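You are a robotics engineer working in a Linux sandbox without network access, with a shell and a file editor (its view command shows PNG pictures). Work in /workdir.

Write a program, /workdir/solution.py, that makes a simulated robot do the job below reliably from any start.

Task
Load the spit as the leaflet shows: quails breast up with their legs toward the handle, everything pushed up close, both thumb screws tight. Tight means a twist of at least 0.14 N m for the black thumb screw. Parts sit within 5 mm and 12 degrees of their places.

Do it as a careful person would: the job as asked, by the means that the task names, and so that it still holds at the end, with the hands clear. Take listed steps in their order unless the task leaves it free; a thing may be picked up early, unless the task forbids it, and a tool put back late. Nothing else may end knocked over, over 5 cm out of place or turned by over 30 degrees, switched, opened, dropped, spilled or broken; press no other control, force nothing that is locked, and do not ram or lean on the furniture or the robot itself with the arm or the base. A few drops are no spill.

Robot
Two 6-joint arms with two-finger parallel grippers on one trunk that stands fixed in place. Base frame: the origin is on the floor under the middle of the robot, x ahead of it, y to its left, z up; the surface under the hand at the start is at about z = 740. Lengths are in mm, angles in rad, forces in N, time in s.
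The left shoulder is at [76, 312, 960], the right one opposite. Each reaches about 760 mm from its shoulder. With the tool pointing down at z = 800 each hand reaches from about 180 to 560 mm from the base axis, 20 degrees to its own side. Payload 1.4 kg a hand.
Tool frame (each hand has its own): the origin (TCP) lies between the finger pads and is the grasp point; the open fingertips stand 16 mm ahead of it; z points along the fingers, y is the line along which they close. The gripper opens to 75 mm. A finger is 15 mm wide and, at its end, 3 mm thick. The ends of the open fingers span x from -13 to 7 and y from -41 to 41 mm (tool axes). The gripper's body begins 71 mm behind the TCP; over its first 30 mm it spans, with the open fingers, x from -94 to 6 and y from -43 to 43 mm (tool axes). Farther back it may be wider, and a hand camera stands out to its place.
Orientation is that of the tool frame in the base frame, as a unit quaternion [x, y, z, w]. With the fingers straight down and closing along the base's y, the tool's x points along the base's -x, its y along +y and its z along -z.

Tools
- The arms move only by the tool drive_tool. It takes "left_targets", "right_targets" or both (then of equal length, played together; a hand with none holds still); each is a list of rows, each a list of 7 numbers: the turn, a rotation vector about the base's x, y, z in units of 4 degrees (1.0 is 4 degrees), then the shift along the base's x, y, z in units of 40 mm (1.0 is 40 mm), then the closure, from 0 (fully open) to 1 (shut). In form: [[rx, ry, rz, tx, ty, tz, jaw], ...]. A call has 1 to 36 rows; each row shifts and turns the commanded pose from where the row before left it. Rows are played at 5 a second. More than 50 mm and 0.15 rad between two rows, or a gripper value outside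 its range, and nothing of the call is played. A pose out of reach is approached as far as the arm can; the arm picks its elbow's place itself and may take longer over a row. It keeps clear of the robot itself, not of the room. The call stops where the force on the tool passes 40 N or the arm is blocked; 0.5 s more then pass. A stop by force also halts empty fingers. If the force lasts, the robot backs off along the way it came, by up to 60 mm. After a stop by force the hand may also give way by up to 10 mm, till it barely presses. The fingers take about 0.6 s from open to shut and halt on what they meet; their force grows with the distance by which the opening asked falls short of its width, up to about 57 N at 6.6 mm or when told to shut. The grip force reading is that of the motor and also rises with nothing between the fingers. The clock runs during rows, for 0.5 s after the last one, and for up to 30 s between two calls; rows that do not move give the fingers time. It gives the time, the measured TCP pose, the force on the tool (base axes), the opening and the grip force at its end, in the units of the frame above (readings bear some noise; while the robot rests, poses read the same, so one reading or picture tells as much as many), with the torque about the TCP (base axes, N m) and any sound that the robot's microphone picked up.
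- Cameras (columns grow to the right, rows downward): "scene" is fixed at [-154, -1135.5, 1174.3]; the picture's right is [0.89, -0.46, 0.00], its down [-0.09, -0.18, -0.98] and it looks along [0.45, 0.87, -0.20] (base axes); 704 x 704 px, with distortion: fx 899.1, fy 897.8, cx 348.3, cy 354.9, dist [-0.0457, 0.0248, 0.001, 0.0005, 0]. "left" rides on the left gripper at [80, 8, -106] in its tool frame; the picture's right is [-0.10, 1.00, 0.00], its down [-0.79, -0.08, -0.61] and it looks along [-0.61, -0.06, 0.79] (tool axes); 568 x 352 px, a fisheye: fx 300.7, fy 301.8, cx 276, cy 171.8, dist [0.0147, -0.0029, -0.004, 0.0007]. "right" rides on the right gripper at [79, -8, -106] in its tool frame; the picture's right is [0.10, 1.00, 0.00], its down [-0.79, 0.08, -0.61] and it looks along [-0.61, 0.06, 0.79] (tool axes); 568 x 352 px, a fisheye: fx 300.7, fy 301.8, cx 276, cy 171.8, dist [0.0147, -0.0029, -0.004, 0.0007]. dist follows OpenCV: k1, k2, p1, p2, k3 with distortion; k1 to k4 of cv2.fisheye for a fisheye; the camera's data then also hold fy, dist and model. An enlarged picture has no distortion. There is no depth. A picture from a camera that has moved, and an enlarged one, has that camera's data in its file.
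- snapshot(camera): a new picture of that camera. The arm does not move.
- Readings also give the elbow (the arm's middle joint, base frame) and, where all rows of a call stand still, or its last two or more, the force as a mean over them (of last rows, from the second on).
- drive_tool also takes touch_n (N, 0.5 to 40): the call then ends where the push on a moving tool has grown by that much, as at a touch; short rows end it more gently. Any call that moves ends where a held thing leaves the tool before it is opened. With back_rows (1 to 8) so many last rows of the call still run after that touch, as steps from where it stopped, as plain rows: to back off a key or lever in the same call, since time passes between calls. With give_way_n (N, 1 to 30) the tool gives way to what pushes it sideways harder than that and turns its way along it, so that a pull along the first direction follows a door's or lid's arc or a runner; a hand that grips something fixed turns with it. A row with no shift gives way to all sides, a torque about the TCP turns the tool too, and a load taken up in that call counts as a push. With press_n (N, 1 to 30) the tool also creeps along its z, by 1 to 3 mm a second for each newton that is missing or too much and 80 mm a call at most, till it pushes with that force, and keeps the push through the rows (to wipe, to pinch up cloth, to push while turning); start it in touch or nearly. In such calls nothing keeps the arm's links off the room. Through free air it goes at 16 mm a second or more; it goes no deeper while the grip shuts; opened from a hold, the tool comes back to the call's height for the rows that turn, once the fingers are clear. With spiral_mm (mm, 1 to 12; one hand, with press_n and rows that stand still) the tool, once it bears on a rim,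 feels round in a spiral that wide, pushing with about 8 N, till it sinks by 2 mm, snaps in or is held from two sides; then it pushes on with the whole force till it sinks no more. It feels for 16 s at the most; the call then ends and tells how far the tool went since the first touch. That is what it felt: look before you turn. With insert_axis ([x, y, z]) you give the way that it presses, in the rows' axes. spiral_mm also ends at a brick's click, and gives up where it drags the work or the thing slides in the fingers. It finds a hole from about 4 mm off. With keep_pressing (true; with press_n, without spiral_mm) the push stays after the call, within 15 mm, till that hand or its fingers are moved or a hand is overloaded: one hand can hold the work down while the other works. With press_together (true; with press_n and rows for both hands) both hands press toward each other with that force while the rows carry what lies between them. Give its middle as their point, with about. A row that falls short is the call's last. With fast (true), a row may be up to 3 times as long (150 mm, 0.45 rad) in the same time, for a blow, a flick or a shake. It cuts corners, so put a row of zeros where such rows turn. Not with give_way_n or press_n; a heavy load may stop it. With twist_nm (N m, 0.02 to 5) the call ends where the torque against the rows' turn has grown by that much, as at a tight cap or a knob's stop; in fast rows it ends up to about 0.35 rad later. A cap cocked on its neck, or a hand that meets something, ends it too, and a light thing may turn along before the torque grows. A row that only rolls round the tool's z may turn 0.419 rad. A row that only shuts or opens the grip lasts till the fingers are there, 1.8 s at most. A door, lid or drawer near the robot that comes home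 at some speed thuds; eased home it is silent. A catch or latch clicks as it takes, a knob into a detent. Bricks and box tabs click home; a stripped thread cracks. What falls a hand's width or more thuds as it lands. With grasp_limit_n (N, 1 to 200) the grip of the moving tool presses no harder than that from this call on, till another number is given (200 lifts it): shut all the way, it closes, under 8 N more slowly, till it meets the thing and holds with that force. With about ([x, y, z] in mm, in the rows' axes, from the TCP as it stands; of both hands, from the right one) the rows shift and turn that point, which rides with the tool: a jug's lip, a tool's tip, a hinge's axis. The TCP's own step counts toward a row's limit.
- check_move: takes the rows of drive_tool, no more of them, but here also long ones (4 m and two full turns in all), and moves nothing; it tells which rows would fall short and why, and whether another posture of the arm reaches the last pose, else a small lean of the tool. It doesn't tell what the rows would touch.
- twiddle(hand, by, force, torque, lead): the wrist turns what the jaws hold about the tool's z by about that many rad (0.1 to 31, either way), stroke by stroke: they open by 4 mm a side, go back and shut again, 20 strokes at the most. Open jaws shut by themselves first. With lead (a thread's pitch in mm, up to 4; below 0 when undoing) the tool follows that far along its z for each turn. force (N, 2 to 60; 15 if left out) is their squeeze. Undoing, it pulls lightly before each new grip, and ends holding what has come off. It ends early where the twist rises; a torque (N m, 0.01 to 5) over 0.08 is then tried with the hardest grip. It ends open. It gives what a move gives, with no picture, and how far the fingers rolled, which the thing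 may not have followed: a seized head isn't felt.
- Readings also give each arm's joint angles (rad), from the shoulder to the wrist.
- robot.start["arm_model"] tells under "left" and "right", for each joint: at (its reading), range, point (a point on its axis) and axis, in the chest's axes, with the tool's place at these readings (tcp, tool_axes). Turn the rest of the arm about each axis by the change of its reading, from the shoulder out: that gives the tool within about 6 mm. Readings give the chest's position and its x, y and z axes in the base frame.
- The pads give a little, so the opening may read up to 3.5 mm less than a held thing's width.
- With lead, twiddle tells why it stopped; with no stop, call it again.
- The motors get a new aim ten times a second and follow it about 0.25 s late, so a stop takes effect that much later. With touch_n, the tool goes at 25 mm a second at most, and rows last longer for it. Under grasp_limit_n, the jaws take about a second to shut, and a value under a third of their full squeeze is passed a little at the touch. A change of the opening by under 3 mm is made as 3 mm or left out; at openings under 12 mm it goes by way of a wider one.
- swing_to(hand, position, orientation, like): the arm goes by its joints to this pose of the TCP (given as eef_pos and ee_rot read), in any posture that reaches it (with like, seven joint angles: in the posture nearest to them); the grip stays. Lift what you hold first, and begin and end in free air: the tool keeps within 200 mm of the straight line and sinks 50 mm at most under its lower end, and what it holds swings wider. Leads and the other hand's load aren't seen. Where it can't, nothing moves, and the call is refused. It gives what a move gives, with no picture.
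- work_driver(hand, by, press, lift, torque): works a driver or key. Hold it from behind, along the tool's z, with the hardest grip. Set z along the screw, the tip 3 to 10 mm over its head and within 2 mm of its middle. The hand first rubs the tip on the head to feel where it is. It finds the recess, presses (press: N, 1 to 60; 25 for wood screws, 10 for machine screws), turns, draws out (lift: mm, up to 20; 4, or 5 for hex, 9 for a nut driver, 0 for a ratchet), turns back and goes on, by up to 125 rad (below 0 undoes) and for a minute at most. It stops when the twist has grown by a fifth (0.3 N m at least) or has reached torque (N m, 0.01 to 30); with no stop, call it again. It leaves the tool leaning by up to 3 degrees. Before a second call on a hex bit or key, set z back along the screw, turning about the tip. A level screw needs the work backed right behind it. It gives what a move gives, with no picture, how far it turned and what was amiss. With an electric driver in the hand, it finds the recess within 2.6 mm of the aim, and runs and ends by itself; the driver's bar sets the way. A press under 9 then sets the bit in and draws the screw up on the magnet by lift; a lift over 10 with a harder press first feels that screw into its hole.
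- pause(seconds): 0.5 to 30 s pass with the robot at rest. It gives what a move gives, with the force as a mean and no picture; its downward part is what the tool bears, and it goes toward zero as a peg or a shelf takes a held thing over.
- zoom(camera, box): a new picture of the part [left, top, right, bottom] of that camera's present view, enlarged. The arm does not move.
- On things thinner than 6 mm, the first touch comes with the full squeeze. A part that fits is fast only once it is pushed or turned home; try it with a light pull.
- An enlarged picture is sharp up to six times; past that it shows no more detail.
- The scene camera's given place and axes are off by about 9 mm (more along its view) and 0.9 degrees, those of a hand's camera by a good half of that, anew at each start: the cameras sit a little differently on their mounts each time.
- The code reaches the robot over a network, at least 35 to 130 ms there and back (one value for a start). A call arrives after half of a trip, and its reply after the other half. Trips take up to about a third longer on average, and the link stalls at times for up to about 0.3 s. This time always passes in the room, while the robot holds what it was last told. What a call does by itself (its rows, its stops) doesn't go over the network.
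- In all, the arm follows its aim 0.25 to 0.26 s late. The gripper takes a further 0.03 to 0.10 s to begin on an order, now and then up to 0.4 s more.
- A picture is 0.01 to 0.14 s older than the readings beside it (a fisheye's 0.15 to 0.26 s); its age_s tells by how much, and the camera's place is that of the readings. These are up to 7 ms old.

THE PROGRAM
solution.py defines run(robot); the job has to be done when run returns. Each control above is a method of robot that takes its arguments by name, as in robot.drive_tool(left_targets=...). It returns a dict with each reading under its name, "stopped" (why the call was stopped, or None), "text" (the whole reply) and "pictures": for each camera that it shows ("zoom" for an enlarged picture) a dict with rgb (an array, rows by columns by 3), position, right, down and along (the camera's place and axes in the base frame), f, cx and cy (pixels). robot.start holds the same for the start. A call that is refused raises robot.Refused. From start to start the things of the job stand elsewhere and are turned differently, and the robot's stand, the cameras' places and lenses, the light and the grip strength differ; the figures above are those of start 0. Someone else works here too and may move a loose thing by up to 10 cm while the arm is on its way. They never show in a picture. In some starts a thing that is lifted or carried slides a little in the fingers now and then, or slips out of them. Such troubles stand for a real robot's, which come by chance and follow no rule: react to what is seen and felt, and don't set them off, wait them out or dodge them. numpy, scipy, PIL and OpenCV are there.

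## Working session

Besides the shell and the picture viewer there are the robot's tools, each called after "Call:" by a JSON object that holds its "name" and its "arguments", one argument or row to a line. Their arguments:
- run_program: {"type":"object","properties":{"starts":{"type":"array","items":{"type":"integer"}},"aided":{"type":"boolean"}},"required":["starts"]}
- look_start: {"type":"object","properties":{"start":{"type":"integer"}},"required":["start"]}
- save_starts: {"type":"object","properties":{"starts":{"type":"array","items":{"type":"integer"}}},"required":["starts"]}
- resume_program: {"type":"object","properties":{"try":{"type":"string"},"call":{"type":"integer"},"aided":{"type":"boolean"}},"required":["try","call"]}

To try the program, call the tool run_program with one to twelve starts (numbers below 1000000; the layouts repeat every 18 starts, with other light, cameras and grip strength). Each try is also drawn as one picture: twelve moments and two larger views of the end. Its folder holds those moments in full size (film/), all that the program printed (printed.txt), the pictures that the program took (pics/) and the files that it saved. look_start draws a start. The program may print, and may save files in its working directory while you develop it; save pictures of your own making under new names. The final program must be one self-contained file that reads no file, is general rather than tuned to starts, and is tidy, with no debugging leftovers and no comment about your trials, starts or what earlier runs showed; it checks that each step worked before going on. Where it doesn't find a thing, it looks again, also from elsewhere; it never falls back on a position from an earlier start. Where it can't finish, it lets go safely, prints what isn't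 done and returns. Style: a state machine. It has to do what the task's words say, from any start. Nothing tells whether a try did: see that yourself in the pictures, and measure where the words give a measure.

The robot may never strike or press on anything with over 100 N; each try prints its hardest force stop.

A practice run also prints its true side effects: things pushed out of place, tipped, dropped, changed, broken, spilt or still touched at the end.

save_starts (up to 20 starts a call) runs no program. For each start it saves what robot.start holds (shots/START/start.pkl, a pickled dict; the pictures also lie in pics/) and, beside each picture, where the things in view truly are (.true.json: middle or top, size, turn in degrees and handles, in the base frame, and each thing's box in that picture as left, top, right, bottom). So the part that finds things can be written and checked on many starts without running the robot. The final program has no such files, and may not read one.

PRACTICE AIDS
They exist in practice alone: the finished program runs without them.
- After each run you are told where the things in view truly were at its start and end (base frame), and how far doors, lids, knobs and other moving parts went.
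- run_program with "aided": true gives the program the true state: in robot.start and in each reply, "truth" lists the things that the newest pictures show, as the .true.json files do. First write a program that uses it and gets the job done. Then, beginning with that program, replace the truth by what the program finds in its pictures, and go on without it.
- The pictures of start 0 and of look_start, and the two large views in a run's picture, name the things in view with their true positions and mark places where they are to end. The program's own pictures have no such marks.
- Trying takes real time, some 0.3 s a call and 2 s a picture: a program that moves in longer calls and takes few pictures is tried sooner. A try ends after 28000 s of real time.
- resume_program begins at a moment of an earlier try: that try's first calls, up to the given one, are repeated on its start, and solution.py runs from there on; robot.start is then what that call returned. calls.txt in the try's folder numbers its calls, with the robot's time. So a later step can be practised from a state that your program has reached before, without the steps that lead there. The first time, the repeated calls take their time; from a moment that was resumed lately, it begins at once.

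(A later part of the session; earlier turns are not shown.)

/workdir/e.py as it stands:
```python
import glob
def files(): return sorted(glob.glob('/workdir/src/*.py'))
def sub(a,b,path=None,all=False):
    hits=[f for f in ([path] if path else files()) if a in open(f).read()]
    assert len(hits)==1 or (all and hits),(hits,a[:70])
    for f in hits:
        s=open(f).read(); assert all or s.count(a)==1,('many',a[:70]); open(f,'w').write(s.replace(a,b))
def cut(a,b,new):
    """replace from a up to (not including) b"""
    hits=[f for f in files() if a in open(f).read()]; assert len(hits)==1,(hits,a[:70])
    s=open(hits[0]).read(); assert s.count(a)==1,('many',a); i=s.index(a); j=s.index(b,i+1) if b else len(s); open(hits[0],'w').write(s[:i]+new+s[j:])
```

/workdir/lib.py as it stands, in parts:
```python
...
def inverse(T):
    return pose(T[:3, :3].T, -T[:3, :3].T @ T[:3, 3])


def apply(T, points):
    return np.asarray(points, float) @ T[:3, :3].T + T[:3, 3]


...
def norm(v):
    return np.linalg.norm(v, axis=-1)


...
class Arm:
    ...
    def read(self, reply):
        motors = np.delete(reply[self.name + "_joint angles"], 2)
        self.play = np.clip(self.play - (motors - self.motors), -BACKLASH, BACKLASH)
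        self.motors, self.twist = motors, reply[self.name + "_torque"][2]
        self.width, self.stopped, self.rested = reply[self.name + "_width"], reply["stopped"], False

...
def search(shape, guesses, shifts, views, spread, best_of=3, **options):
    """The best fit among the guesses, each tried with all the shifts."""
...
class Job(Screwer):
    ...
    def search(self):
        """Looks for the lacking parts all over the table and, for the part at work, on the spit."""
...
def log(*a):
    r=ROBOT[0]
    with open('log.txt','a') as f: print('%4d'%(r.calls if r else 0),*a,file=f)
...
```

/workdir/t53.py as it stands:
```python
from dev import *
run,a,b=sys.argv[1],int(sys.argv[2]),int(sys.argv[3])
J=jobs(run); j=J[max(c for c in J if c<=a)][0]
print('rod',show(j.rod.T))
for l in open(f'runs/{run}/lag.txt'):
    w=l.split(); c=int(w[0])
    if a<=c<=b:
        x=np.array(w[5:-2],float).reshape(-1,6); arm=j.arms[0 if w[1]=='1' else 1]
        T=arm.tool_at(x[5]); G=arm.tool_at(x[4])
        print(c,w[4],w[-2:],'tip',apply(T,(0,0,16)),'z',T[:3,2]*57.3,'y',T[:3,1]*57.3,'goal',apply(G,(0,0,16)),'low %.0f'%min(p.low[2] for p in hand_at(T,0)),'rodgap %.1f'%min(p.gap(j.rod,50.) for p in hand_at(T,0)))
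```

```bash
cd /workdir && cat src/k_rod.py
```

```text
# ---------------------------------------------------------------------------
# Working along the rod (s: mm from the collar)
# ---------------------------------------------------------------------------
Step = collections.namedtuple("Step", "name seat flip entry")
Step.__doc__ = """entry: how far before its seat a part meets the tines or the quail before it."""
LEAFLET_STEPS = [Step("bearing", 12, UNTURNED, 0), Step("end fork", 35, UNTURNED, 0), Step("quail", 93, UNTURNED, 35),
                 Step("double fork", 147, UNTURNED, 20), Step("quail", 201, UNTURNED, 35),
                 Step("double fork", 255, UNTURNED, 20), Step("quail", 309, UNTURNED, 35),
                 Step("end fork", 367, HALF_TURN, 20), Step("handle", 430, UNTURNED, 0)]
QUAIL_REAR_WALLS, QUAIL_SAG, QUAIL_MIDDLE = 29.0, 1.5, 4.5 * EZ
TIPPED, WEDGED = 0.2, 0.49  # Off the rod's middle a quail rolls until its slot wedges on the rod.


def poor_view(arm, tool):
    """How badly a hand at a pose in a quail's frame sees how the quail lies across the rod."""
    look = -unit((tool @ arm.mount)[:3, 3])[0]
    return 4 * max(look - 0.63, 0) + 2 * max(-look - 0.25, 0) + 4 * max(abs(np.arctan2(tool[1, 2], -tool[2, 2])) - 0.87, 0)


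class Loader(Finder):
    """Threading parts onto the rod and pushing them home."""

    def __init__(self, robot):
        super().__init__(robot)
        self.loaded = []

    @property
    def along(self):
        return self.rod.T[:3, 0]

    def slot(self, s, aside=0.0, height=0.0):
        return self.rod.T @ pose(None, (s, aside, height))

    def on_rod(self, T):
        return inverse(self.rod.T) @ T

    def station(self, T):
        return self.on_rod(T)[0, 3]

    def roll(self, T):
        return np.arcsin(self.on_rod(T)[2, 1])

    def across_sight(self, eye):
        return unit(np.cross(eye - self.rod.place, self.along))

    def rod_error(self, view, s, covers):
        """How far across the line of sight a view shows the rod from its known place."""
        stations = np.arange(max(s - 130, 2), min(s + 130, self.length - POINT_LENGTH), 1.5)
        across, shifts = self.across_sight(view.eye), np.arange(-22, 23) * 0.25
        eye, scores, lines = apply(inverse(self.rod.T), view.eye), -0.004 * shifts ** 2, 0
        for corner in square(0, 4, 4):
            points = apply(self.rod.T, stations[:, None] * EX + corner)
            keep = view.shows(view.project(points), 4) & ((eye * corner).max() > 20)
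            for thing in covers:
                keep[keep] = ~thing.hides(points[keep], view.eye, 1.5)
            if keep.sum() >= 7:
                pixels = view.project(points[keep, None] + shifts[:, None] * across)
                normals = unit(view.project(points[keep] + self.along) - view.project(points[keep]))[:, ::-1] * [1, -1]
                slopes = sample(view.slopes(max(0.9, 0.3 * view.scale(points[keep].mean(0)))), pixels)
                strength = norm(np.einsum("nskc,nk->nsc", slopes.reshape(*pixels.shape, 3), normals))
                crest = strength / np.maximum(cv2.dilate(strength, np.ones((1, 7), np.uint8)), 1e-6)
                scores += (crest ** 2 * strength ** 2 / (strength ** 2 + FAINT_EDGE ** 2)).mean(0)
                lines += 1
        return across * shifts[scores.argmax()] * (lines > 1 and scores.max() > 0.45 * lines)

    def fit_on_rod(self, name, T, views, reach):
        """The pose of a part on the rod, up to reach mm along it from T, and the share of its edges that were found."""
        seen, axes, yaws = self.on_rod(T), self.rod.T[:3, :3].T, [pose(turn(yaw * EZ)) for yaw in (0, -0.07, 0.07)]
        if name != "quail":
            flip = max((a @ b for a in (UNTURNED, HALF_TURN) for b in QUARTER_ROLLS), key=lambda T: np.trace(T.T @ seen))
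            return locate(name, [self.slot(seen[0, 3]) @ yaw @ flip for yaw in yaws], grid([reach, 0, 0], 1.0) @ axes, views,
                          (0.1, 0.02, 0.07, 4, 0.5, 0.5))
        near, far, fits = self.roll(T) + np.array([0, -0.2, 0.2]), np.array([0, -WEDGED, WEDGED]), []
        for rolls in (near, far) if len(views) == 1 else (np.r_[near, far],):
            if not any(found > 0.46 for _, found in fits):
                guesses = [self.slot(seen[0, 3], -10 * roll, -QUAIL_SAG) @ yaw @ rolled(roll) for roll in rolls for yaw in yaws]
                fits.append(locate(name, guesses, grid([reach, 9, 3], 1.4) @ axes, views, (0.15, 0.025, 0.1, 5, 5, 4.5)))
        return max(fits, key=lambda fit: fit[1] + 0.05 * (fit is fits[0]))

    def against_rod(self, arm, T, view):
        """The held part's pose T, corrected by how far the view shows the rod from its known place."""
        return shifted(T, -self.rod_error(view, self.station(T), self.loaded + [Thing("", arm.held.shape, T)]))

    def sight(self, arm):
        """Measures where the held quail is on the rod, and takes that into the grasp if it is seen well."""
        view = self.view_of_hold(arm)
        T, found = self.fit_on_rod("quail", arm.held_pose, [view], 22)
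        if found > 0.42:
            T, inward = self.against_rod(arm, T, view), np.cross(self.along, self.across_sight(view.eye))
            T = turned(T, (np.clip(self.roll(T), -WEDGED, WEDGED) - self.roll(T)) * self.along, apply(T, QUAIL_MIDDLE))
            T = shifted(T, inward * (inward @ difference(arm.held_pose, T)[3:]))  # One view tells little of depth,
            sag, slant = 0.8 * QUAIL_SAG * (abs(self.roll(T)) < TIPPED), inward @ T[:3, 2]  # but the rod is in the slot.
            miss = apply(inverse(T), self.slot(self.station(T))[:3, 3])[2] - sag
            arm.grasp = inverse(shifted(T, inward * miss * slant / max(slant ** 2, 0.4))) @ arm.tool

    def seat(self, step):
        """Where the next part comes to a stop, going by the part before it or, for the handle, by the rod's point."""
        if step.name == "handle":
            return step.seat + self.length - ROD_LENGTH
        return step.seat + (self.station(self.loaded[-1].T) - LEAFLET_STEPS[len(self.loaded) - 1].seat if self.loaded else 0)

    def anchor(self, arm):
        """Takes into the grasp that the rod runs through the middle of the held part."""
        T = arm.held_pose
        arm.grasp = inverse(pose(T[:3, :3], self.slot(self.station(T))[:3, 3])) @ arm.tool

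    def stops(self, step):
        """Where a part waits before the point, and where it is safely on the rod."""
        lead = -apply(step.flip, kind_of(step.name).shape.corners)[:, 0].min()
        return self.length + lead + 22, max(self.length - 32, step.seat)

    def can_pass(self, arm, tool, width, name, margin=0.09):
        """Whether a hand at work on the rod reaches a pose, can draw back from it, and clears what lies on the table."""
        ignored = [thing for thing in self.world.things if thing.low[2] > TABLE + 40 or thing is arm.held or
                   (name == "handle" and thing.name in PARTS)]
        return all(arm.reach(backed(tool, back), margin) is not None for back in (0, 25)) and \
            self.world.gap(hand_at(tool, width + 8), ignored, 5.0) > 2.5

    def rod_mounts(self, step):
        kind, mounts = kind_of(step.name), []
        waiting, safe = self.stops(step)
        for arm, option in itertools.product(self.arms, kind.mounts):
            if all(self.can_pass(arm, self.slot(s) @ option.T, option.width, step.name, 0.1)
                   for s in np.linspace(waiting, safe - 8, 4)):
                cost = option.cost + 4 * abs(option.T[0, 2]) * (step.name == "quail")  # Held aslant, a quail pivots.
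                mounts += [Mount(arm, option._replace(T=inverse(flip) @ option.T, cost=cost), flip)
                           for flip in (step.flip @ alike for alike in kind.alike)]
        return mounts

    def off_rod(self, T):
        return norm(self.on_rod(T)[1:3, 3])

    def work_in(self, arm, step, flip, s):
        """With the rod's point in the held part: rolls it, a little more each time, until the square section goes in."""
        rolls = (0, 0.14, -0.14, 0.3, -0.3, 0.55, 0.78, -0.78, -0.55)
        for roll in rolls[:{"quail": 1, "bearing": None}.get(step.name, 5)]:
            grasp = inverse(flip) @ rolled(roll) @ flip @ arm.grasp
            start = self.slot(s, *self.on_rod(arm.held_pose)[1:3, 3] * 0.7) @ flip @ grasp
            if self.can_pass(arm, start, arm.width, step.name, 0.04):
                arm.glide(start, 8)
                if arm.slide(start, -self.along, 17, 9, 9) > 13:
                    arm.grasp = grasp
                    return True
        return False

    def thread(self, arm, step, flip):
        """Brings the held part over the rod's point."""
        waiting, safe = self.stops(step)
        mouth = self.length + kind_of(step.name).half
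        self.go(arm, self.slot(waiting) @ flip @ arm.grasp)
        for lift in (0, -2, 2):
            arm.glide_toward(self.slot(mouth + 9) @ flip @ arm.grasp, 12)
            view = self.check_hold(arm)
            arm.grasp = inverse(self.against_rod(arm, arm.held_pose, view)) @ arm.tool
            start = self.slot(mouth + 5, 0, lift) @ flip @ arm.grasp
            arm.glide_toward(start, 5)
            arm.settle(start, 1.3, 4, [self.along])
            got = arm.slide(start, -self.along, 32, 4, 11)
            if got > 14 and self.off_rod(arm.held_pose) < 7 and (got > 28 or self.work_in(arm, step, flip, mouth - 12)):
                arm.slide(self.slot(mouth - 27) @ flip @ arm.grasp, -self.along, mouth - 27 - safe, 9, 25)
                if self.station(arm.held_pose) < safe + 8 and self.off_rod(arm.held_pose) < 8:
                    return
            arm.slide(arm.tool, self.along, waiting - 10 - self.station(arm.held_pose), 6, 25)
            arm.glide_toward(self.slot(waiting - 10) @ flip @ arm.grasp)
        if step.name == "handle":  # Its square socket may lie the other way.
            arm.grasp = rolled(np.pi / 4) @ arm.grasp
        raise Trouble("the %s does not go onto the rod" % step.name)

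    def farthest(self, arm, option, width, name, s, goal):
        """How far toward the goal an arm can take a grip, given in the rod's frame."""
        while s > goal and self.can_pass(arm, self.slot(max(s - 4, goal)) @ option, width, name):
            s -= 4
        return max(s, goal)

    def least_roll(self, arm, s, roll, grasp, width):
        """The roll to which a hand can bring a quail on the rod back toward level."""
        return next((share * roll for share in (0, 0.25, 0.5, 0.7)
                     if self.can_pass(arm, self.slot(s) @ rolled(share * roll) @ grasp, width, "quail", 0.06)), roll)

    def best_reach(self, thing, options, s, goal, back=0.0, roll=0.0):
        """The arm and the grip that get a part farthest toward the goal, and how far that is.

        The grip must also do for drawing the part back by so many mm, and for undoing a roll."""
        skip, ranked = [self.rod, thing] + self.loaded, []
        for arm, option in itertools.product(self.arms, options):
            cost, grasp = grip_cost(self.world, arm, self.slot(s), option, skip), rolled(-roll) @ option.T
            left = self.least_roll(arm, s, roll, grasp, option.width) if roll and np.isfinite(cost) else 0.0
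            tool = rolled(left) @ grasp
            if np.isfinite(cost) and abs(left) <= 0.8 * abs(roll) and \
                    (not back or self.can_pass(arm, self.slot(s + back) @ tool, option.width, thing.name)):
                end = self.farthest(arm, tool, option.width, thing.name, s, goal)
                if self.world.gap(hand_at(self.slot(end) @ tool, option.width + 8), skip, 3.0) > 2 and \
                        (roll or end <= max(s - 8, goal)):
                    cost += 0.04 * (end - goal) + (end > goal) + poor_view(arm, tool) * (thing.name == "quail")
                    ranked.append((cost + 6 * abs(left), len(ranked), arm, option, end))
        if not ranked:
            raise Trouble("no hand reaches the %s on the rod" % thing.name)
        return min(ranked)[2:]

    def regrip(self, thing, step, flip, back=0.0):
        """Takes hold of a part that is on the rod; returns the arm."""
        s, options = self.station(thing.T), kind_of(step.name).mounts
        if step.name != "quail":
            arm, option, _ = self.best_reach(thing, options, s, min(s, step.seat - 6), back)
            thing.put(self.slot(s) @ flip)
            self.take(arm, thing, option._replace(T=inverse(flip) @ option.T, spare=18 if s > step.seat + 22 else 9), look=False)
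            arm.grasp = inverse(flip) @ option.T
            return arm
        roll = self.roll(thing.T) * (abs(self.roll(thing.T)) > TIPPED)
        options = options + [option._replace(T=rolled(roll) @ option.T) for option in options if roll]
        arm, option, _ = self.best_reach(thing, options, s, min(s, step.seat - 6), back, roll)
        tool = shifted(self.slot(0) @ option.T, apply(thing.T, QUAIL_MIDDLE) - apply(self.rod.T, QUAIL_MIDDLE))
        self.take(arm, thing, option._replace(T=inverse(thing.T) @ tool, spare=18))
        self.sight(arm)
        self.roll_back(arm)
        return arm

    def roll_back(self, arm):
        """Rolls a held quail that has tipped back toward level, as far as the hand can, and onto the rod's middle."""
        s, roll = self.station(arm.held_pose), self.roll(arm.held_pose)
        if abs(roll) > 0.5 * TIPPED:
            arm.glide_toward(self.slot(s) @ rolled(self.least_roll(arm, s, roll, arm.grasp, arm.width)) @ arm.grasp, 10)
            self.sight(arm)

    def carry(self, arm, step, flip):
        """Takes the held part along the rod; tells whether this hand can go on to its seat."""
        soft, s = step.name == "quail", self.station(arm.held_pose)
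        if soft:
            flip = rolled(self.least_roll(arm, s, self.roll(arm.held_pose), arm.grasp, arm.width))
        else:
            self.anchor(arm)
        end = self.farthest(arm, flip @ arm.grasp, arm.width, step.name, s, step.seat - 6)
        stop = max(end, self.seat(step) + (step.entry + 8 if step.entry else -6 if step.name == "handle" else 16))
        if s > stop + 3:
            arm.slide(self.slot(s, 0, -QUAIL_SAG * soft) @ flip @ arm.grasp, -self.along, s - stop, 6, free=s - step.seat)
        if soft:
            self.roll_back(arm)
            end = self.farthest(arm, arm.grasp, arm.width, step.name, stop, step.seat - 6)
            if abs(self.roll(arm.held_pose)) > TIPPED or (s > stop + 30 and poor_view(arm, arm.grasp) > 0.4):
                return False
        return end <= step.seat + (-2 if soft else 6) and self.station(arm.held_pose) < stop + 10

    def draw_back(self, arm, step, flip):
        """Draws the held part clear of the part before it."""
        if step.name != "quail":
            self.anchor(arm)
        arm.slide(arm.tool, self.along, self.seat(step) + step.entry + 12 - self.station(arm.held_pose), 5, 12)

    def tines_aside(self, distance):
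        """How far to the side the last part loaded points, at a distance behind its middle."""
        T = self.on_rod(self.loaded[-1].T)
        return T[1, 3] * (self.loaded[-1].name == "quail") + distance * T[1, 0] / T[0, 0]

    def spike(self, arm, step, offsets):
        """Pushes the held quail onto the tines and up to its seat, feeling for them at some offsets to the side."""
        first = self.seat(step) + step.entry + 6
        if self.station(arm.held_pose) > first - 16:
            for offset in offsets:
                aim = self.slot(first, self.tines_aside(44) + offset, -QUAIL_SAG)
                arm.glide(aim @ arm.grasp, 6)
                self.sight(arm)
                arm.settle(aim @ arm.grasp, 0.9, 4, [self.along, EZ])
                if arm.slide(aim @ arm.grasp, -self.along, 22, 3, 11) > 18:
                    arm.grasp = pose(None, 0.5 * offset * EY) @ arm.grasp
                    break
            else:
                return False
        s = self.station(arm.held_pose)
        arm.slide(self.slot(s, 0, -QUAIL_SAG) @ arm.grasp, -self.along, s - step.seat + 8, 4, 12)
        return True

    def stab(self, arm, step, flip, offsets):
        """Pushes the held fork's tines into the quail before it, as far as the finger between them allows."""
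        first = self.seat(step) + step.entry + 6
        for offset in offsets:
            pointing = pose(turn(-np.clip((self.tines_aside(QUAIL_REAR_WALLS) + offset) / 42, -0.12, 0.12) * EZ - 0.015 * EY))
            aim = self.slot(first) @ pointing @ flip
            self.anchor(arm)
            arm.glide(aim @ arm.grasp, 6)
            self.anchor(arm)
            arm.settle(aim @ arm.grasp, 0.9, 4, self.rod.T[:3, :3].T)
            self.anchor(arm)
            if arm.slide(aim @ arm.grasp, -self.along, step.entry - 1, 3, 10) > step.entry - 6:
                return True
        return False

    def leave_on_rod(self, arm, seated):
        """Lets go of a part on the rod. A quail tips unless it is first set down on the rod's middle."""
        soft = arm.held.name == "quail"
        if soft:
            arm.glide_toward(shifted(arm.tool, -2.5 * EZ), 3, load=np.r_[np.zeros(5), -1.0])
            if not seated:
                self.sight(arm)
            s, _, height = self.on_rod(arm.held_pose)[:3, 3]
            roll = self.least_roll(arm, s, self.roll(arm.held_pose), arm.grasp, arm.width)
            goal = self.slot(s, -0.8 * arm.tool[:3, 2] @ self.rod.T[:3, 1], height) @ rolled(roll) @ arm.grasp
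            if norm(difference(goal, arm.tool)[3:]) > 1.8:
                arm.glide_toward(shifted(goal, 2 * EZ), 4)
            arm.settle(goal, 1.2, 3, [self.along])
        self.let_go(arm, 22 if soft else 6 if seated else 10)

    def push_home(self, thing, step, flip, force):
        """Pushes a part along the rod with the tips of the shut fingers until it stops."""
        for _ in range(3):
            s = self.station(thing.T) + 8
            arm, option, end = self.best_reach(thing, fingertips(step.name), s, step.seat - 9)
            start = self.slot(s) @ option.T
            self.use(arm, 0)
            self.go(arm, backed(start, 25))
            arm.glide(start, 8)
            arm.settle(start, 1.5, 3, [self.along])
            got = arm.slide(start, -self.along, s - end, force, 12, free=s - step.seat - 3)
            thing.put(self.slot(s - got) @ flip)
            arm.withdraw(7 * self.along - 4 * arm.tool[:3, 2])
            arm.withdraw(-25 * arm.tool[:3, 2])
            if got < s - end - 3 or end < step.seat - 4:
                return

    def measure_on_rod(self, things, reach=22):
        """Looks at neighbouring parts on the rod; the last of them may be reach mm from where it is thought to be."""
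        ends = [self.station(things[0].T) - kind_of(things[0].name).half,
                self.station(things[-1].T) + kind_of(things[-1].name).half]
        middle, size = self.slot(np.mean(ends))[:3, 3], ends[1] - ends[0] + 45 + 2 * reach
        covers = list(dict.fromkeys(self.loaded + things))
        views = self.close_views(middle, size, 2, covers + [self.rod], wishes=[unit(self.rod.T[:3, 1] - 1.1 * EZ), -EZ])
        for view in views:
            view.T = shifted(view.T, -self.rod_error(view, np.mean(ends), covers))
        for thing in things[::-1]:
            self.world.screen(views, thing.place, view_size(thing) / 2, [thing] + [self.rod] * (thing.name == "quail"))
            T, found = self.fit_on_rod(thing.name, thing.T, views, reach if thing is things[-1] else 14)
            if found > kind_of(thing.name).sure + 0.05 * (thing.name == "quail"):
                thing.put(T)
            elif thing is things[-1]:
                raise Missing("the %s is not seen on the rod" % thing.name)

    def seek_on_rod(self, thing, step, flip):
        """Looks for a part along the free length of the rod, first where it is thought to be."""
        thought, s = thing.T, self.station(thing.T)
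        others = [other for other in np.arange(step.seat + 25, self.length + 25, 65) if abs(other - s) > 12]
        for station in [s] + sorted(others, key=lambda other: abs(other - s)):
            thing.put(self.slot(station) @ flip)
            with contextlib.suppress(Missing):
                return self.measure_on_rod([thing], 36)
        thing.put(thought)
        raise Missing("the %s is not on the rod" % thing.name)

    def sits_level(self, thing):
        T = self.on_rod(thing.T)
        return thing.name != "quail" or (abs(self.roll(thing.T)) < TIPPED and abs(T[1, 3]) < 3.8 and abs(T[1, 0]) < 0.14)
```

```bash
cd /workdir && for x in "23 762" "23 780" "26 846" "26 1067" "28 757"; do set -- $x; awk -v c=$2 '$1==c' runs/050_start$1/log.txt | cut -c1-170; done; cat mj.py; timeout 60 python3 mj.py 050_start23:762:780 050_start26:846:1067 050_start28:757
```

```text
 762   rod_error [-1.7 -0.0 -1.5]
 762   rod_error [5.5 0.0 0.2]
 762   fit_on_rod quail 0.35 [526.8 -7.2 819.7] y-89.1 r[2.6 -0.2 0.4] d[0.1 -11.9 0.8] TRUE [537, -1, 824] y-89 t0
 762 TROUBLE Missing the quail is not seen on the rod ['_run_module_as_main', '_run_code', '<module>', 'inspect', 'measure_on_rod']
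 780   rod_error [-0.6 -0.0 -0.5]
 780   rod_error [5.5 0.0 0.2]
 780   fit_on_rod quail 0.32 [535.9 -3.8 818.8] y-88.6 r[-1.1 -0.4 0.9] d[-2.5 -2.5 -0.3] TRUE [537, -1, 824] y-89 t0
 780 TROUBLE Missing the quail is not seen on the rod ['_run_module_as_main', '_run_code', '<module>', 'inspect', 'measure_on_rod']
 846   rod_error [0.4 -0.0 0.3]
 846   rod_error [-5.2 0.0 -0.1]
 846   fit_on_rod double fork 0.42 [536.4 85.7 821.2] y88.7 r[-1.1 -0.2 -0.9] d[-8.3 -0.1 -0.0] TRUE [540, 85, 819] y89 t0
 846 TROUBLE Missing the double fork is not seen on the rod ['_run_module_as_main', '_run_code', '<module>', 'inspect', 'measure_on_rod']
1067   rod_error [1.5 -0.0 1.3]
1067   rod_error [1.0 -0.0 0.0]
1067   fit_on_rod end fork 0.40 [535.5 -23.3 821.6] y89.2 r[-2.4 0.1 -0.4] d[-4.2 0.1 -0.1] TRUE [540, -10, 824] y89 t0
1067 TROUBLE Missing the end fork is not seen on the rod ['_run_module_as_main', '_run_code', '<module>', 'inspect', 'measure_on_rod']
 757   rod_error [-0.6 0.0 -0.5]
 757   rod_error [-5.2 0.0 -0.2]
 757   fit_on_rod double fork 0.40 [537.4 94.1 820.6] y87.3 r[-0.2 0.1 -2.2] d[-7.3 -0.0 -0.1] TRUE [540, 93, 819] y-91 t0
 757 TROUBLE Missing the double fork is not seen on the rod ['_run_module_as_main', '_run_code', '<module>', 'inspect', 'measure_on_rod']
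import cv2,sys,glob,numpy as np
ims=[]
for a in sys.argv[1:]:
    run,*calls=a.split(':')
    for c in calls:
        for f in sorted(glob.glob(f'/workdir/runs/{run}/f{int(c):04d}_*.jpg')):
            im=cv2.imread(f)
            for k in range(im.shape[1]//400):
                t=im[:,400*k:400*k+400].copy(); cv2.putText(t,f'{run[-3:]} {c}',(5,20),0,.6,(0,255,255),2); ims.append(t)
n=4; ims+=[ims[0]*0]*(-len(ims)%n)
cv2.imwrite('/workdir/v/a.png',np.vstack([np.hstack(ims[i:i+n]) for i in range(0,len(ims),n)]))
```

View /workdir/v/a.png

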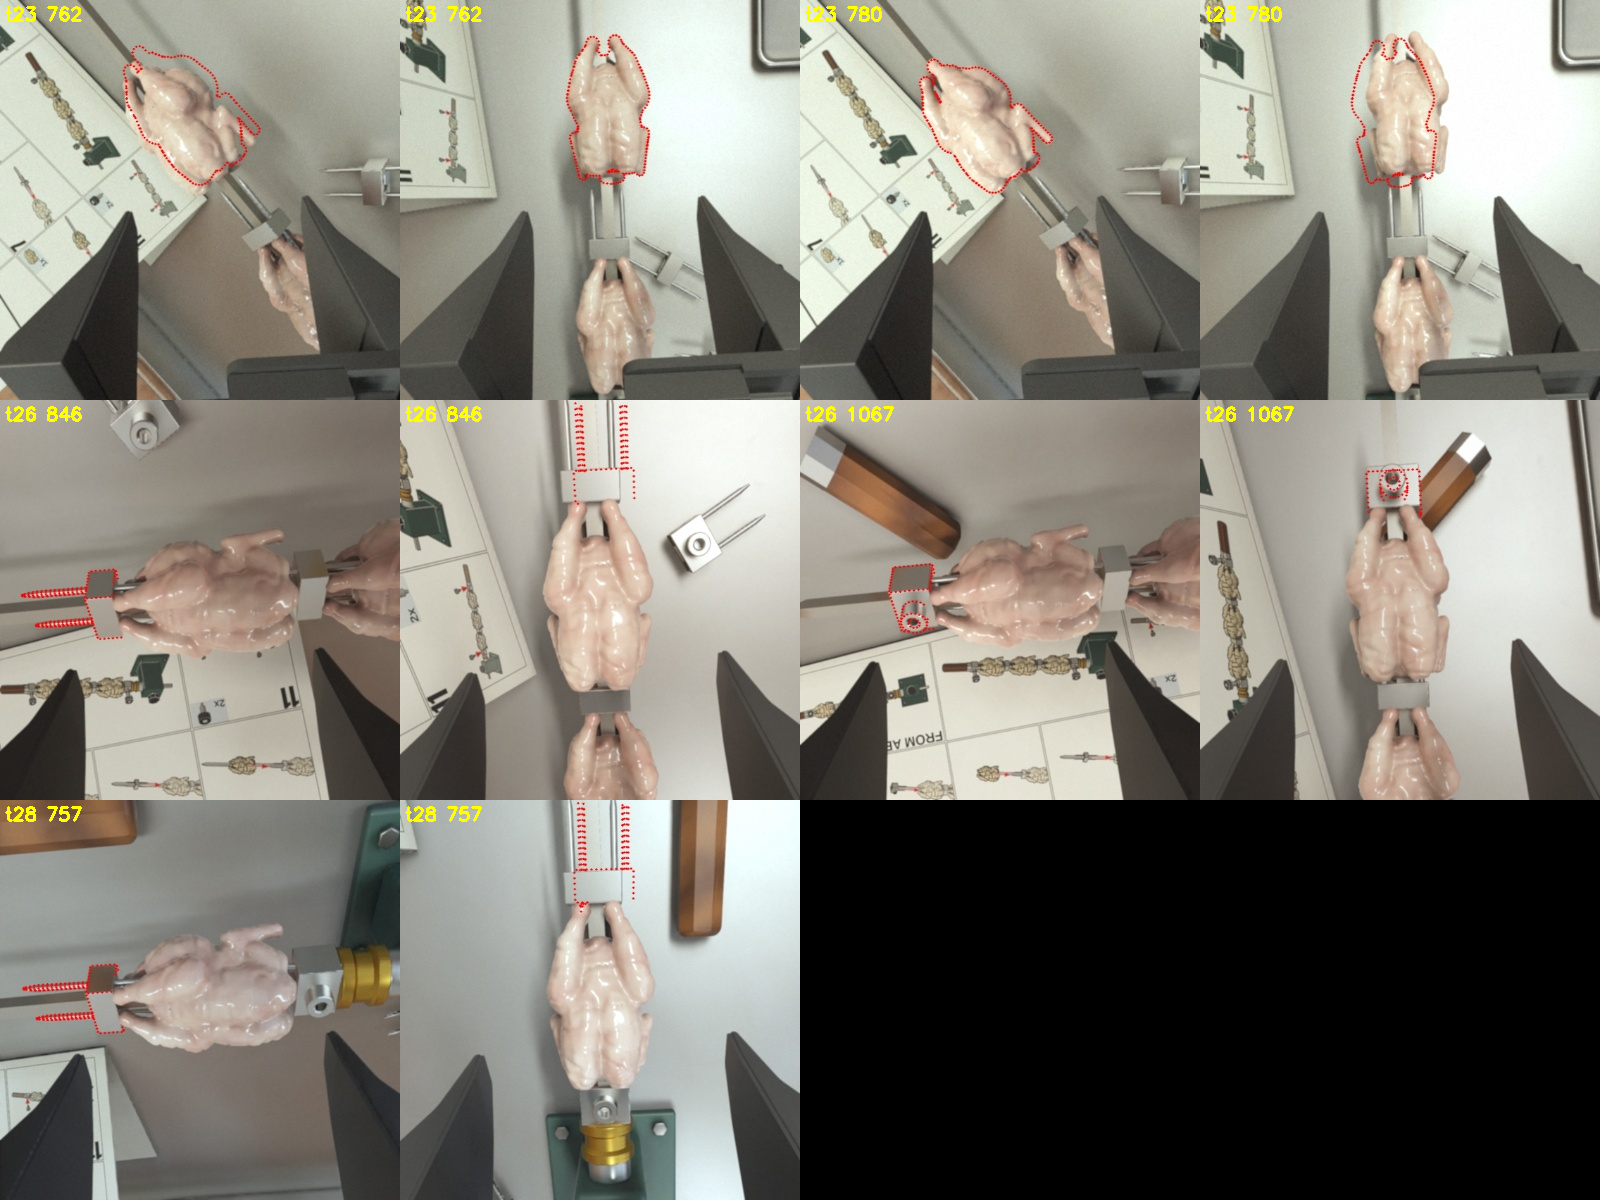

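```bash
cd /workdir && timeout 60 python3 - <<'E'
import glob,re,numpy as np,collections
H=collections.defaultdict(list)
for f in glob.glob('runs/05[0]_*/log.txt')+glob.glob('runs/049_*/log.txt'):
    L=open(f).read().split('\n'); st=''
    for i,l in enumerate(L):
        if 'STATE' in l: st=l.split()[2]
        if 'rod_error' in l:
            v=np.array(re.search(r'\[(.*)\]',l).group(1).split(),float); n=np.linalg.norm(v)
            kind='hold' if st in('mount','advance','change_hands','back_off') else ('top' if 'rod_error' in L[i-1] else 'side')
            H[kind].append(n)
            if n>4.3 and kind!='top': print(f[5:16],st,l)
for k,v in H.items(): print(k,len(v),np.histogram(v,[0,.01,1,2,3,3.5,4,4.5,5,6])[0])
E
```

```text
050_start22 advance  385   rod_error [4.5 -0.0 0.1]
050_start22 advance  712   rod_error [-5.0 0.0 -2.3]
050_start30 advance  796   rod_error [-2.3 -0.0 -3.9]
050_start45 advance  951   rod_error [-5.5 -0.0 0.1]
050_start28 change_hands  838   rod_error [-2.0 0.0 -4.9]
050_start20 change_hands  826   rod_error [-4.0 -0.0 -3.8]
049_start13 inspect 1024   rod_error [-4.1 0.0 -3.6]
049_start8/ advance  372   rod_error [5.5 -0.0 -0.0]
049_start8/ mount  591   rod_error [5.5 -0.0 0.1]
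049_start7/ inspect  799   rod_error [-4.1 0.0 -3.7]
049_start7/ inspect  815   rod_error [-4.1 0.0 -3.6]
049_start1/ advance  496   rod_error [-3.8 -0.0 -4.0]
049_start1/ advance  509   rod_error [-3.6 -0.0 -4.1]
hold 489 [ 91 210 130  39   4   4   1   2   8]
side 510 [202 159 104  35   6   0   1   0   3]
top 502 [242 104 113  27   3   3   0   2   8]
```

```bash
cd /workdir && cat > ed19.py <<'E'
from e import *
sub('''        eye, scores, lines = apply(inverse(self.rod.T), view.eye), -0.004 * shifts ** 2, 0
''','''        eye, scores, lines = apply(inverse(self.rod.T), view.eye), -0.004 * shifts ** 2 - 9 * (np.abs(shifts) > 4), 0
''')
E
python3 ed19.py; ./S 050 29 490 545 170; echo; ./S 050 35 745 790 170; echo; ./S 050 30 1005 1075 170; echo;  ./S 050 35 150 260 170
```

```text
 493   settle miss 2.8 r[-0.2 0.2 -0.5] d[-2.1 -4.2 1.1] leave_on_rod
 493   let_go quail [371.2 -2.7 3.0] x[57.3 -0.5 0.2] z[-0.2 0.2 57.3]
 494     before TRUE [549, -91, 822] y-87 t28 rod [535.6 290.6 820.0] [536.3 -80.6 818.8]
 499     after TRUE [549, -91, 822] y-87 t28
 500 STATE inspect quail
 507   on rod quail [382.1 6.2 -2.3] x[57.2 2.9 -1.4] z[-0.0 25.0 51.6] roll -26 TRUE [549, -91, 822] y-87 t28
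 508 STATE change_hands quail
 508   best_reach left [-6.7 -3.5 12.9] x[-54.7 6.9 -15.5] z[16.9 22.3 -50.0] from 382 to 87 goal 87 1.5s
 512   last_look quail 0.53 [543.8 -91.3 815.9] y-85.5 r[0.2 -0.4 1.5] d[-0.1 1.4 0.1] TRUE [549, -91, 822] y-87 t28
 515 TROUBLE Trouble a straight move leaves the reach of the left arm ['change_hands', 'regrip', 'take', 'glide', 'straight_path']
 515 STATE recover quail
 524   on rod quail [382.0 6.0 -2.1] x[57.2 3.3 -1.3] z[-0.3 25.6 51.3] roll -26 TRUE [549, -91, 822] y-87 t28
 525 STATE inspect quail
 531   on rod quail [381.4 5.7 -1.7] x[57.2 3.0 -0.9] z[-0.7 28.0 50.0] roll -29 TRUE [549, -91, 822] y-87 t28
 532 STATE change_hands quail
 532   best_reach right [-2.3 -0.5 6.4] x[47.3 6.4 -31.7] z[-32.4 9.4 -46.3] from 381 to 87 goal 87 1.2s
 536   last_look quail 0.65 [541.6 -92.0 815.5] y-87.1 r[0.7 -0.6 -0.6] d[1.2 0.4 -1.5] TRUE [549, -91, 822] y-87 t28
 542   took right quail 61.1 [-2.4 -1.2 6.0] x[48.0 18.6 -25.1] z[-31.1 32.6 -35.4]
 544   sight [383.0 5.1 -2.7] x[57.2 4.0 0.1] z[-2.0 26.9 50.6] roll -28

 749     after TRUE [600, 55, 821] y-90 t27
 750 STATE inspect quail
 758   on rod end fork [33.7 0.1 -0.1] x[57.3 1.6 -0.3] z[0.2 0.3 57.3] roll -0 TRUE [591, 137, 824] y-90 t0
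 758   on rod quail [134.3 7.4 -3.2] x[57.3 0.6 -0.6] z[0.3 25.4 51.3] roll -26 TRUE [600, 55, 821] y-90 t27
 759 STATE change_hands quail
 759   best_reach left [-4.0 -3.7 13.2] x[-57.3 0.0 0.0] z[0.0 23.4 -52.3] from 134 to 87 goal 87 0.3s
 762   last_look quail 0.62 [595.0 56.9 817.1] y-88.7 r[-0.1 0.1 0.7] d[-1.3 1.3 0.9] TRUE [600, 55, 821] y-90 t27
 765 TROUBLE Trouble a straight move leaves the reach of the left arm ['change_hands', 'regrip', 'take', 'glide', 'straight_path']
 765 STATE recover quail
 771   on rod quail [134.3 6.7 -2.8] x[57.3 1.0 -0.7] z[0.2 26.3 50.9] roll -27 TRUE [600, 55, 821] y-89 t27
 772 STATE inspect quail
 778   on rod end fork [34.3 0.1 -0.1] x[57.3 0.7 -0.3] z[0.3 -0.5 57.3] roll 0 TRUE [591, 137, 824] y-90 t0
 778   on rod quail [134.4 6.9 -3.1] x[57.3 0.8 0.5] z[-0.8 25.4 51.4] roll -26 TRUE [600, 55, 821] y-89 t27
 779 STATE change_hands quail
 779   best_reach left [-4.0 -3.7 13.2] x[-57.3 0.0 0.0] z[0.0 23.4 -52.3] from 134 to 87 goal 87 0.4s
 782   last_look quail 0.62 [594.3 58.0 816.6] y-88.2 r[-0.0 -0.2 1.0] d[-2.5 1.4 0.3] TRUE [600, 55, 821] y-89 t27
 787   settle miss 5.6 r[-0.0 -0.6 -0.1] d[2.5 -1.6 4.7] take
 789   took left quail 59.6 [-4.0 -7.1 10.7] x[-57.3 0.5 0.8] z[-0.1 44.1 -36.6]

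1007   last_look quail 0.72 [433.6 -445.2 763.2] y-94.6 r[0.3 -0.3 0.2] d[0.8 0.6 -0.1] TRUE [435, -443, 767] y-95 t0
1014   took right quail 54.7 [-1.3 -3.5 12.9] x[-54.7 -6.9 15.5] z[-16.9 22.3 -50.0]
1017   check_hold quail 0.50 [433.6 -440.4 778.5] y-101.0 r[-1.5 1.6 -6.6] d[-0.6 2.0 -4.4] TRUE [432, -437, 785] y-101 t1
1018 STATE mount quail
1022   check_hold quail 0.66 [637.0 -166.3 808.7] y-90.8 r[3.9 -3.4 -0.5] d[0.7 2.2 -4.9] TRUE [635, -166, 816] y-90 t2
1027   settle miss 6.2 r[-0.2 -0.3 0.2] d[3.0 1.1 5.3] thread
1031   slide right 34.6/32.0 r[0.6 0.3 0.5] d[-2.7 -0.0 -1.9] 54.1
1033 TROUBLE Trouble a straight move leaves the reach of the right arm ['<module>', 'mount', 'thread', 'slide', 'straight_path']
1033 STATE recover quail
1033   let_go quail [423.1 -0.4 4.4] x[57.3 0.6 0.2] z[-0.2 -0.6 57.3]
1034     before TRUE [642, -84, 825] y-92 t6 rod [637.3 344.6 817.5] [637.7 -78.5 819.3]
1039     after TRUE [642, -84, 824] y-92 t0
1046   on rod quail [429.2 0.9 -0.8] x[57.2 -2.7 0.3] z[-0.3 0.0 57.3] roll -0 TRUE [642, -84, 824] y-92 t0
1047 STATE inspect quail
1053   on rod quail [426.9 2.0 -1.6] x[57.3 -1.6 0.3] z[-0.2 3.0 57.2] roll -3 TRUE [642, -84, 824] y-92 t0
1054 STATE change_hands quail
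1054   best_reach right [4.9 -1.8 6.2] x[-54.7 -10.9 13.0] z[-16.9 35.3 -41.9] from 427 to 303 goal 303 0.2s
1058   last_look quail 0.66 [640.1 -84.1 818.3] y-92.7 r[0.6 -0.7 -1.1] d[1.9 0.4 0.7] TRUE [642, -84, 824] y-92 t0
1064   took right quail 56.0 [4.9 -1.8 6.1] x[-54.3 -13.1 12.5] z[-18.1 36.9 -39.9]
1066   sight [428.0 5.1 -1.6] x[57.3 0.9 -0.5] z[0.1 25.5 51.3] roll -26
1069   sight [429.3 -0.8 -0.0] x[57.3 0.1 -0.2] z[0.2 0.1 57.3] roll -0
1070 STATE advance quail
1074   slide right 14.3/74.0 r[-0.3 -0.7 -2.9] d[8.7 -5.0 -0.8] 47.4

 151   gauge fit 0.45
 161   gauge fit 0.62
 161   rod [585.9 189.9 820.2] x[0.1 -57.3 -0.1] z[0.0 -0.1 57.3] 445.94519398714993
 162 STATE clear bearing
 168   observe end fork 0.68 [601.1 -3.3 749.4] y-43.2 r[-0.2 1.0 0.8] d[-0.8 -0.5 -1.5] TRUE [619, -15, 756] y-43 t0
 173   last_look end fork 0.83 [603.9 -0.8 750.1] y-42.7 r[0.1 0.6 0.6] d[0.3 4.4 -0.3] TRUE [619, -15, 756] y-43 t0
 180   slide left 7.6/14.5 r[-0.3 -0.4 0.1] d[1.0 -0.4 0.1] 0.0
 184   dragged end fork left [590.5 -4.5 780.2] x[-0.0 57.3 -0.0] z[53.2 0.0 -21.3] [-90.0 -0.1 0.0] [502.8 2.6 750.4]
 193   observe end fork 0.03 [502.8 2.8 748.4] y-50.5 r[-0.1 -0.1 -7.3] d[-0.2 0.1 -1.9] TRUE [613, -14, 756] y-40 t0
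 193 TROUBLE Missing the end fork is not where it was 'clear', 'transfer', 'observe']
 200   observe end fork 0.66 [595.4 -2.3 749.6] y-41.3 r[0.3 -0.3 1.9] d[-4.9 -2.5 -0.6] TRUE [613, -14, 756] y-40 t0
 201 STATE clear bearing
 207   observe end fork 0.66 [594.4 -2.8 751.3] y-41.0 r[0.1 0.5 0.3] d[0.0 -0.6 0.9] TRUE [613, -14, 756] y-40 t0
 213   last_look end fork 0.76 [596.8 -0.4 750.6] y-40.4 r[-0.2 0.7 0.6] d[0.2 3.2 -0.5] TRUE [613, -14, 756] y-40 t0
 221   slide left 9.0/14.5 r[-0.3 -0.6 0.5] d[1.8 0.3 0.0] 0.0
 225   dragged end fork left [585.1 -3.4 783.2] x[-0.0 57.3 -0.0] z[48.8 0.0 -30.0] [-90.0 -0.1 0.0] [496.8 4.7 751.1]
 233   observe end fork 0.05 [505.3 7.0 757.1] y-33.1 r[0.1 0.2 7.9] d[4.9 7.4 5.8] TRUE [583, -9, 756] y-24 t0
 233 TROUBLE Missing the end fork is not where it was 'clear', 'transfer', 'observe']
 240   observe end fork 0.20 [582.6 -7.1 747.9] y-34.1 r[0.3 -0.2 6.9] d[-6.1 -11.2 -3.0] TRUE [583, -9, 756] y-24 t0
 241 STATE clear bearing
 247   observe end fork 0.66 [561.9 -2.6 750.8] y-24.2 r[0.1 -0.6 0.1] d[-0.5 -0.2 -0.1] TRUE [583, -9, 756] y-24 t0
 247   transfer right c2.1 [-9.6 -4.4 29.2] x[-34.9 -16.0 -42.6] z[38.7 17.7 -38.3] to [400.0 -60.0 751.0] x[57.3 0.0 0.0] z[0.0 0.0 57.3] 0.1s
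 251   last_look end fork 0.68 [562.6 -1.4 751.0] y-25.0 r[0.2 -0.2 -0.8] d[0.2 1.4 0.1] TRUE [583, -9, 756] y-24 t0
 256   took right end fork 12.4 [-9.6 -4.4 29.2] x[-34.9 -16.0 -42.6] z[38.7 17.7 -38.3]
```

```bash
cd /workdir && ./S 050 31 1530 1570 200; timeout 100 python3 t53.py 050_start31 1549 1556; sed -n '1550,1556p' runs/050_start31/calls.txt | cut -c1-300; cat src/f_world.py | sed -n '95,191p'
```

```text
1534   on rod handle [430.9 0.3 0.4] x[57.3 0.4 -1.6] z[0.4 -57.3 1.0] roll 88 TRUE [590, -90, 819] y-90 t90
1535 STATE fetch screw
1542   observe screw 0.57 [331.1 511.9 753.1] y-147.8 r[0.0 1.6 0.6] d[-1.2 -1.4 1.8] TRUE [322, 503, 753] y-58 t90
1542   transfer left c0.6 [-5.1 -0.1 8.3] x[53.9 -0.4 19.5] z[19.5 0.9 -53.9] to [400.0 150.0 752.3] x[49.6 28.6 0.0] z[0.0 0.0 57.3] 0.5s
1546   last_look screw 0.83 [334.1 510.0 752.8] y-148.1 r[-0.0 0.0 -0.3] d[-1.5 3.2 -0.3] TRUE [322, 503, 753] y-58 t90
1551   took left screw 23.9 [-5.1 -0.1 8.3] x[53.9 -0.4 19.5] z[19.5 0.9 -53.9]
1553 !! drive_tool {'stopped': 'stopped in row 6 (left hand): the held thing left the tool', 'heard': 'thud, thud, thud'}
1554 TROUBLE Missing the screw has slipped out of the left hand ['fetch', 'transfer', 'put_down', 'go', 'travel', 'followed', 'follow']
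1554 STATE recover screw
1568   observe screw 0.07 [341.8 487.8 754.5] y-177.4 r[-0.0 -0.1 -14.4] d[5.0 -5.1 2.2] TRUE [590, 304, 852] y-146 t0
1568   not black [341.8 487.8 754.5] TRUE [590, 304, 852] y-146 t0
1568   not black [367.2 466.6 761.0] TRUE [590, 304, 852] y-146 t0
1568   not black [375.9 464.3 764.4] TRUE [590, 304, 852] y-146 t0
1568   not black [351.3 465.2 752.5] TRUE [590, 304, 852] y-146 t0
1568   not black [351.3 457.5 752.1] TRUE [590, 304, 852] y-146 t0
1568 TROUBLE Missing the screw is not where it was 'recover', 'observe']
rod [588.6 337.8 816. ] x[ -0.4 -57.3   0.5] z[ 0.   0.5 57.3]
1549 2 ['glide', 'take'] tip [335.8 511.5 747.6] z [-15.3 -11.  -54.1] y [-30.3  48.6  -1.3] goal [334.  509.7 746.1] low 746 rodgap 50.0
1550 1 ['settle', 'g'] tip [334.1 510.3 745.2] z [-15.4 -11.  -54.1] y [-30.3  48.6  -1.3] goal [333.6 510.  746.1] low 744 rodgap 50.0
1552 5 ['glide', 'glide_toward'] tip [333.2 509.6 764.1] z [-15.4 -11.2 -54.1] y [-30.1  48.7  -1.5] goal [334.3 510.1 769.2] low 762 rodgap 50.0
1550 2671.9 s drive_tool
1551 2673.2 s drive_tool
1552 2675.0 s drive_tool
1553 2677.6 s drive_tool
1554 2679.2 s pause
1555 2680.0 s swing_to
1556 2681.0 s drive_tool
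                seen.add(cell)
                room = -np.inf if q is None else self.arm_gap(arm, q)
                if room > min(first, 3.0) - 1.5:
                    heapq.heappush(queue, (0.1 * len(way) - room - 0.07 * move[3:] @ out, len(seen), move, way + [q], room))
        return best[1]

    def stopovers(self, arm, ends, count):
        """Postures by way of which an arm may go between two ends, each after its penalty."""
        chance = np.random.default_rng(0)
        yield 0, READY
        for q in ends:
            T = arm.tool_at(q)
            inward = unit((shoulder(arm.side) - T[:3, 3]) * [1, 1, 0])
            for shift in (-50 * T[:3, 2], 50 * EZ + 15 * inward, 120 * EZ + 50 * inward, 30 * EZ + 90 * inward, 70 * inward):
                yield 0, arm.reach(shifted(T, shift))
            for _ in range(count):
                shift = chance.normal(40 * (EZ + inward), 50)
                yield 250, arm.reach(pose(turn(chance.normal(0, 0.25, 3)) @ T[:3, :3], T[:3, 3] + shift))
                yield 250, arm.reach(arm.tool_at(chance.normal(q - [0, 0.15, 0, 0, 0, 0], [0.06, 0.06, 0.06, 0.12, 0.12, 0.12])))

    def connect(self, arm, ends, count):
        """A chain of postures between two ends, with room to spare from each to the next; None if none is found."""
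        stops = [(0, q) for q in ends] + [stop for stop in self.stopovers(arm, ends, count) if stop[1] is not None]
        penalties, stops = (np.array(column) for column in zip(*stops))
        lengths = norm((stops[:, None] - stops) * [500, 500, 400, 250, 200, 110])

        @functools.cache
        def room(a, b):
            least = ROOMY
            for share in sorted(np.linspace(0, 1, int(lengths[a, b] / 20) + 2), key=lambda share: share * 5.1 % 1):
                least = self.arm_gap(arm, stops[a] + (stops[b] - stops[a]) * share, least) if least > 0.5 * most - 1 else least
            return least

        most = min(self.arm_gap(arm, q) for q in ends)
        for needed in (most - 2, 0.5 * most - 1):
            costs = lengths + 60 + penalties
            for _ in range(600):
                towards, way = dijkstra(costs.T, indices=1, return_predecessors=True)[1], [0]
                if towards[0] < 0:
                    break
                while way[-1] != 1:
                    way.append(towards[way[-1]])
                blocked = next((leg for leg in zip(way, way[1:]) if room(*sorted(leg)) <= needed), None)
                if not blocked:
                    return list(stops[way])
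                costs[blocked] = costs[blocked[::-1]] = np.inf
                costs[:, [stop for stop in blocked if room(stop, stop) <= needed]] = np.inf
        return None

    def route(self, arm, goal):
        """Joint postures, one for each row, that lead to the goal."""
        out, back = self.escape(arm, arm.q), self.escape(arm, goal)
        stops = self.connect(arm, (out[-1], back[-1]), 10) or self.connect(arm, (out[-1], back[-1]), 45)
        if not stops:
            raise Trouble("no clear way for the %s arm" % arm.name)
        return out[1:] + [q for a, b in zip(stops, stops[1:]) for q in arm.joint_path(b, start=a)] + back[-2::-1]

    def travel(self, arm, goal):
        for _ in range(3):
            arm.keep_in_step()
            arm.follow(self.route(arm, goal))
            if arm.in_step and np.abs(arm.q - goal).max() < 0.04:
                return
            arm.in_step = False
        raise Trouble("the %s arm does not get to where it is sent" % arm.name)

    def hidden(self, point, eye, target):
        near = point + 22 * unit(eye - point)
        return any(thing.hides(near[None], eye, 3)[0] for thing in self.things if thing not in target)

    def screen(self, views, point, radius, target=()):
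        """Tells the views which things may hide part of what lies round a point."""
        for view in views:
            line = np.linspace(point, view.eye, 12)
            view.screens = [thing for thing in self.things if thing not in target and
                            ((line > thing.low - radius) & (line < thing.high + radius)).all(1).any()]
        return views

    def viewpoint(self, arm, point, target=(), unlike=(), distance=190.0, wish=None):
        """A posture in which the hand's camera sees a point: about along wish, or else not along the lines in unlike."""
        options = []
        for roll, tilt, toward in itertools.product(np.arange(-2.4, 2.5, 0.4), (0.0, 0.3, 0.6, 0.9), np.arange(8) * np.pi / 4):
            R = turn(tilt * np.array([np.cos(toward), np.sin(toward), 0])) @ turn(roll * EZ) @ np.diag([-1.0, 1, -1])
            line = R @ arm.mount[:3, :3] @ unit([0, -0.27, 1])
            if wish is None:
                cost = 6 * max([line @ other - 0.7 for other in unlike] + [0]) + 4 * max(line[2] + 0.75, 0)
            else:
                cost = 3 * norm(line - wish)
            for far in (1.0, 1.35, 1.8) if cost < 2.5 and (tilt or not toward) else ():
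                eye = point - line * distance * far
                q = arm.reach(pose(R, eye - R @ arm.mount[:3, 3]), 0.1)
                if q is not None:
                    options.append((cost + 0.25 * norm(q - arm.q) + 1.2 * far, q, eye))
        for _, q, eye in sorted(options, key=lambda option: option[0]):
            if self.arm_gap(arm, q, 20) >= 20 and not self.hidden(point, eye, target):
                return q
        raise Trouble("the %s hand finds no place to look from" % arm.name)
```

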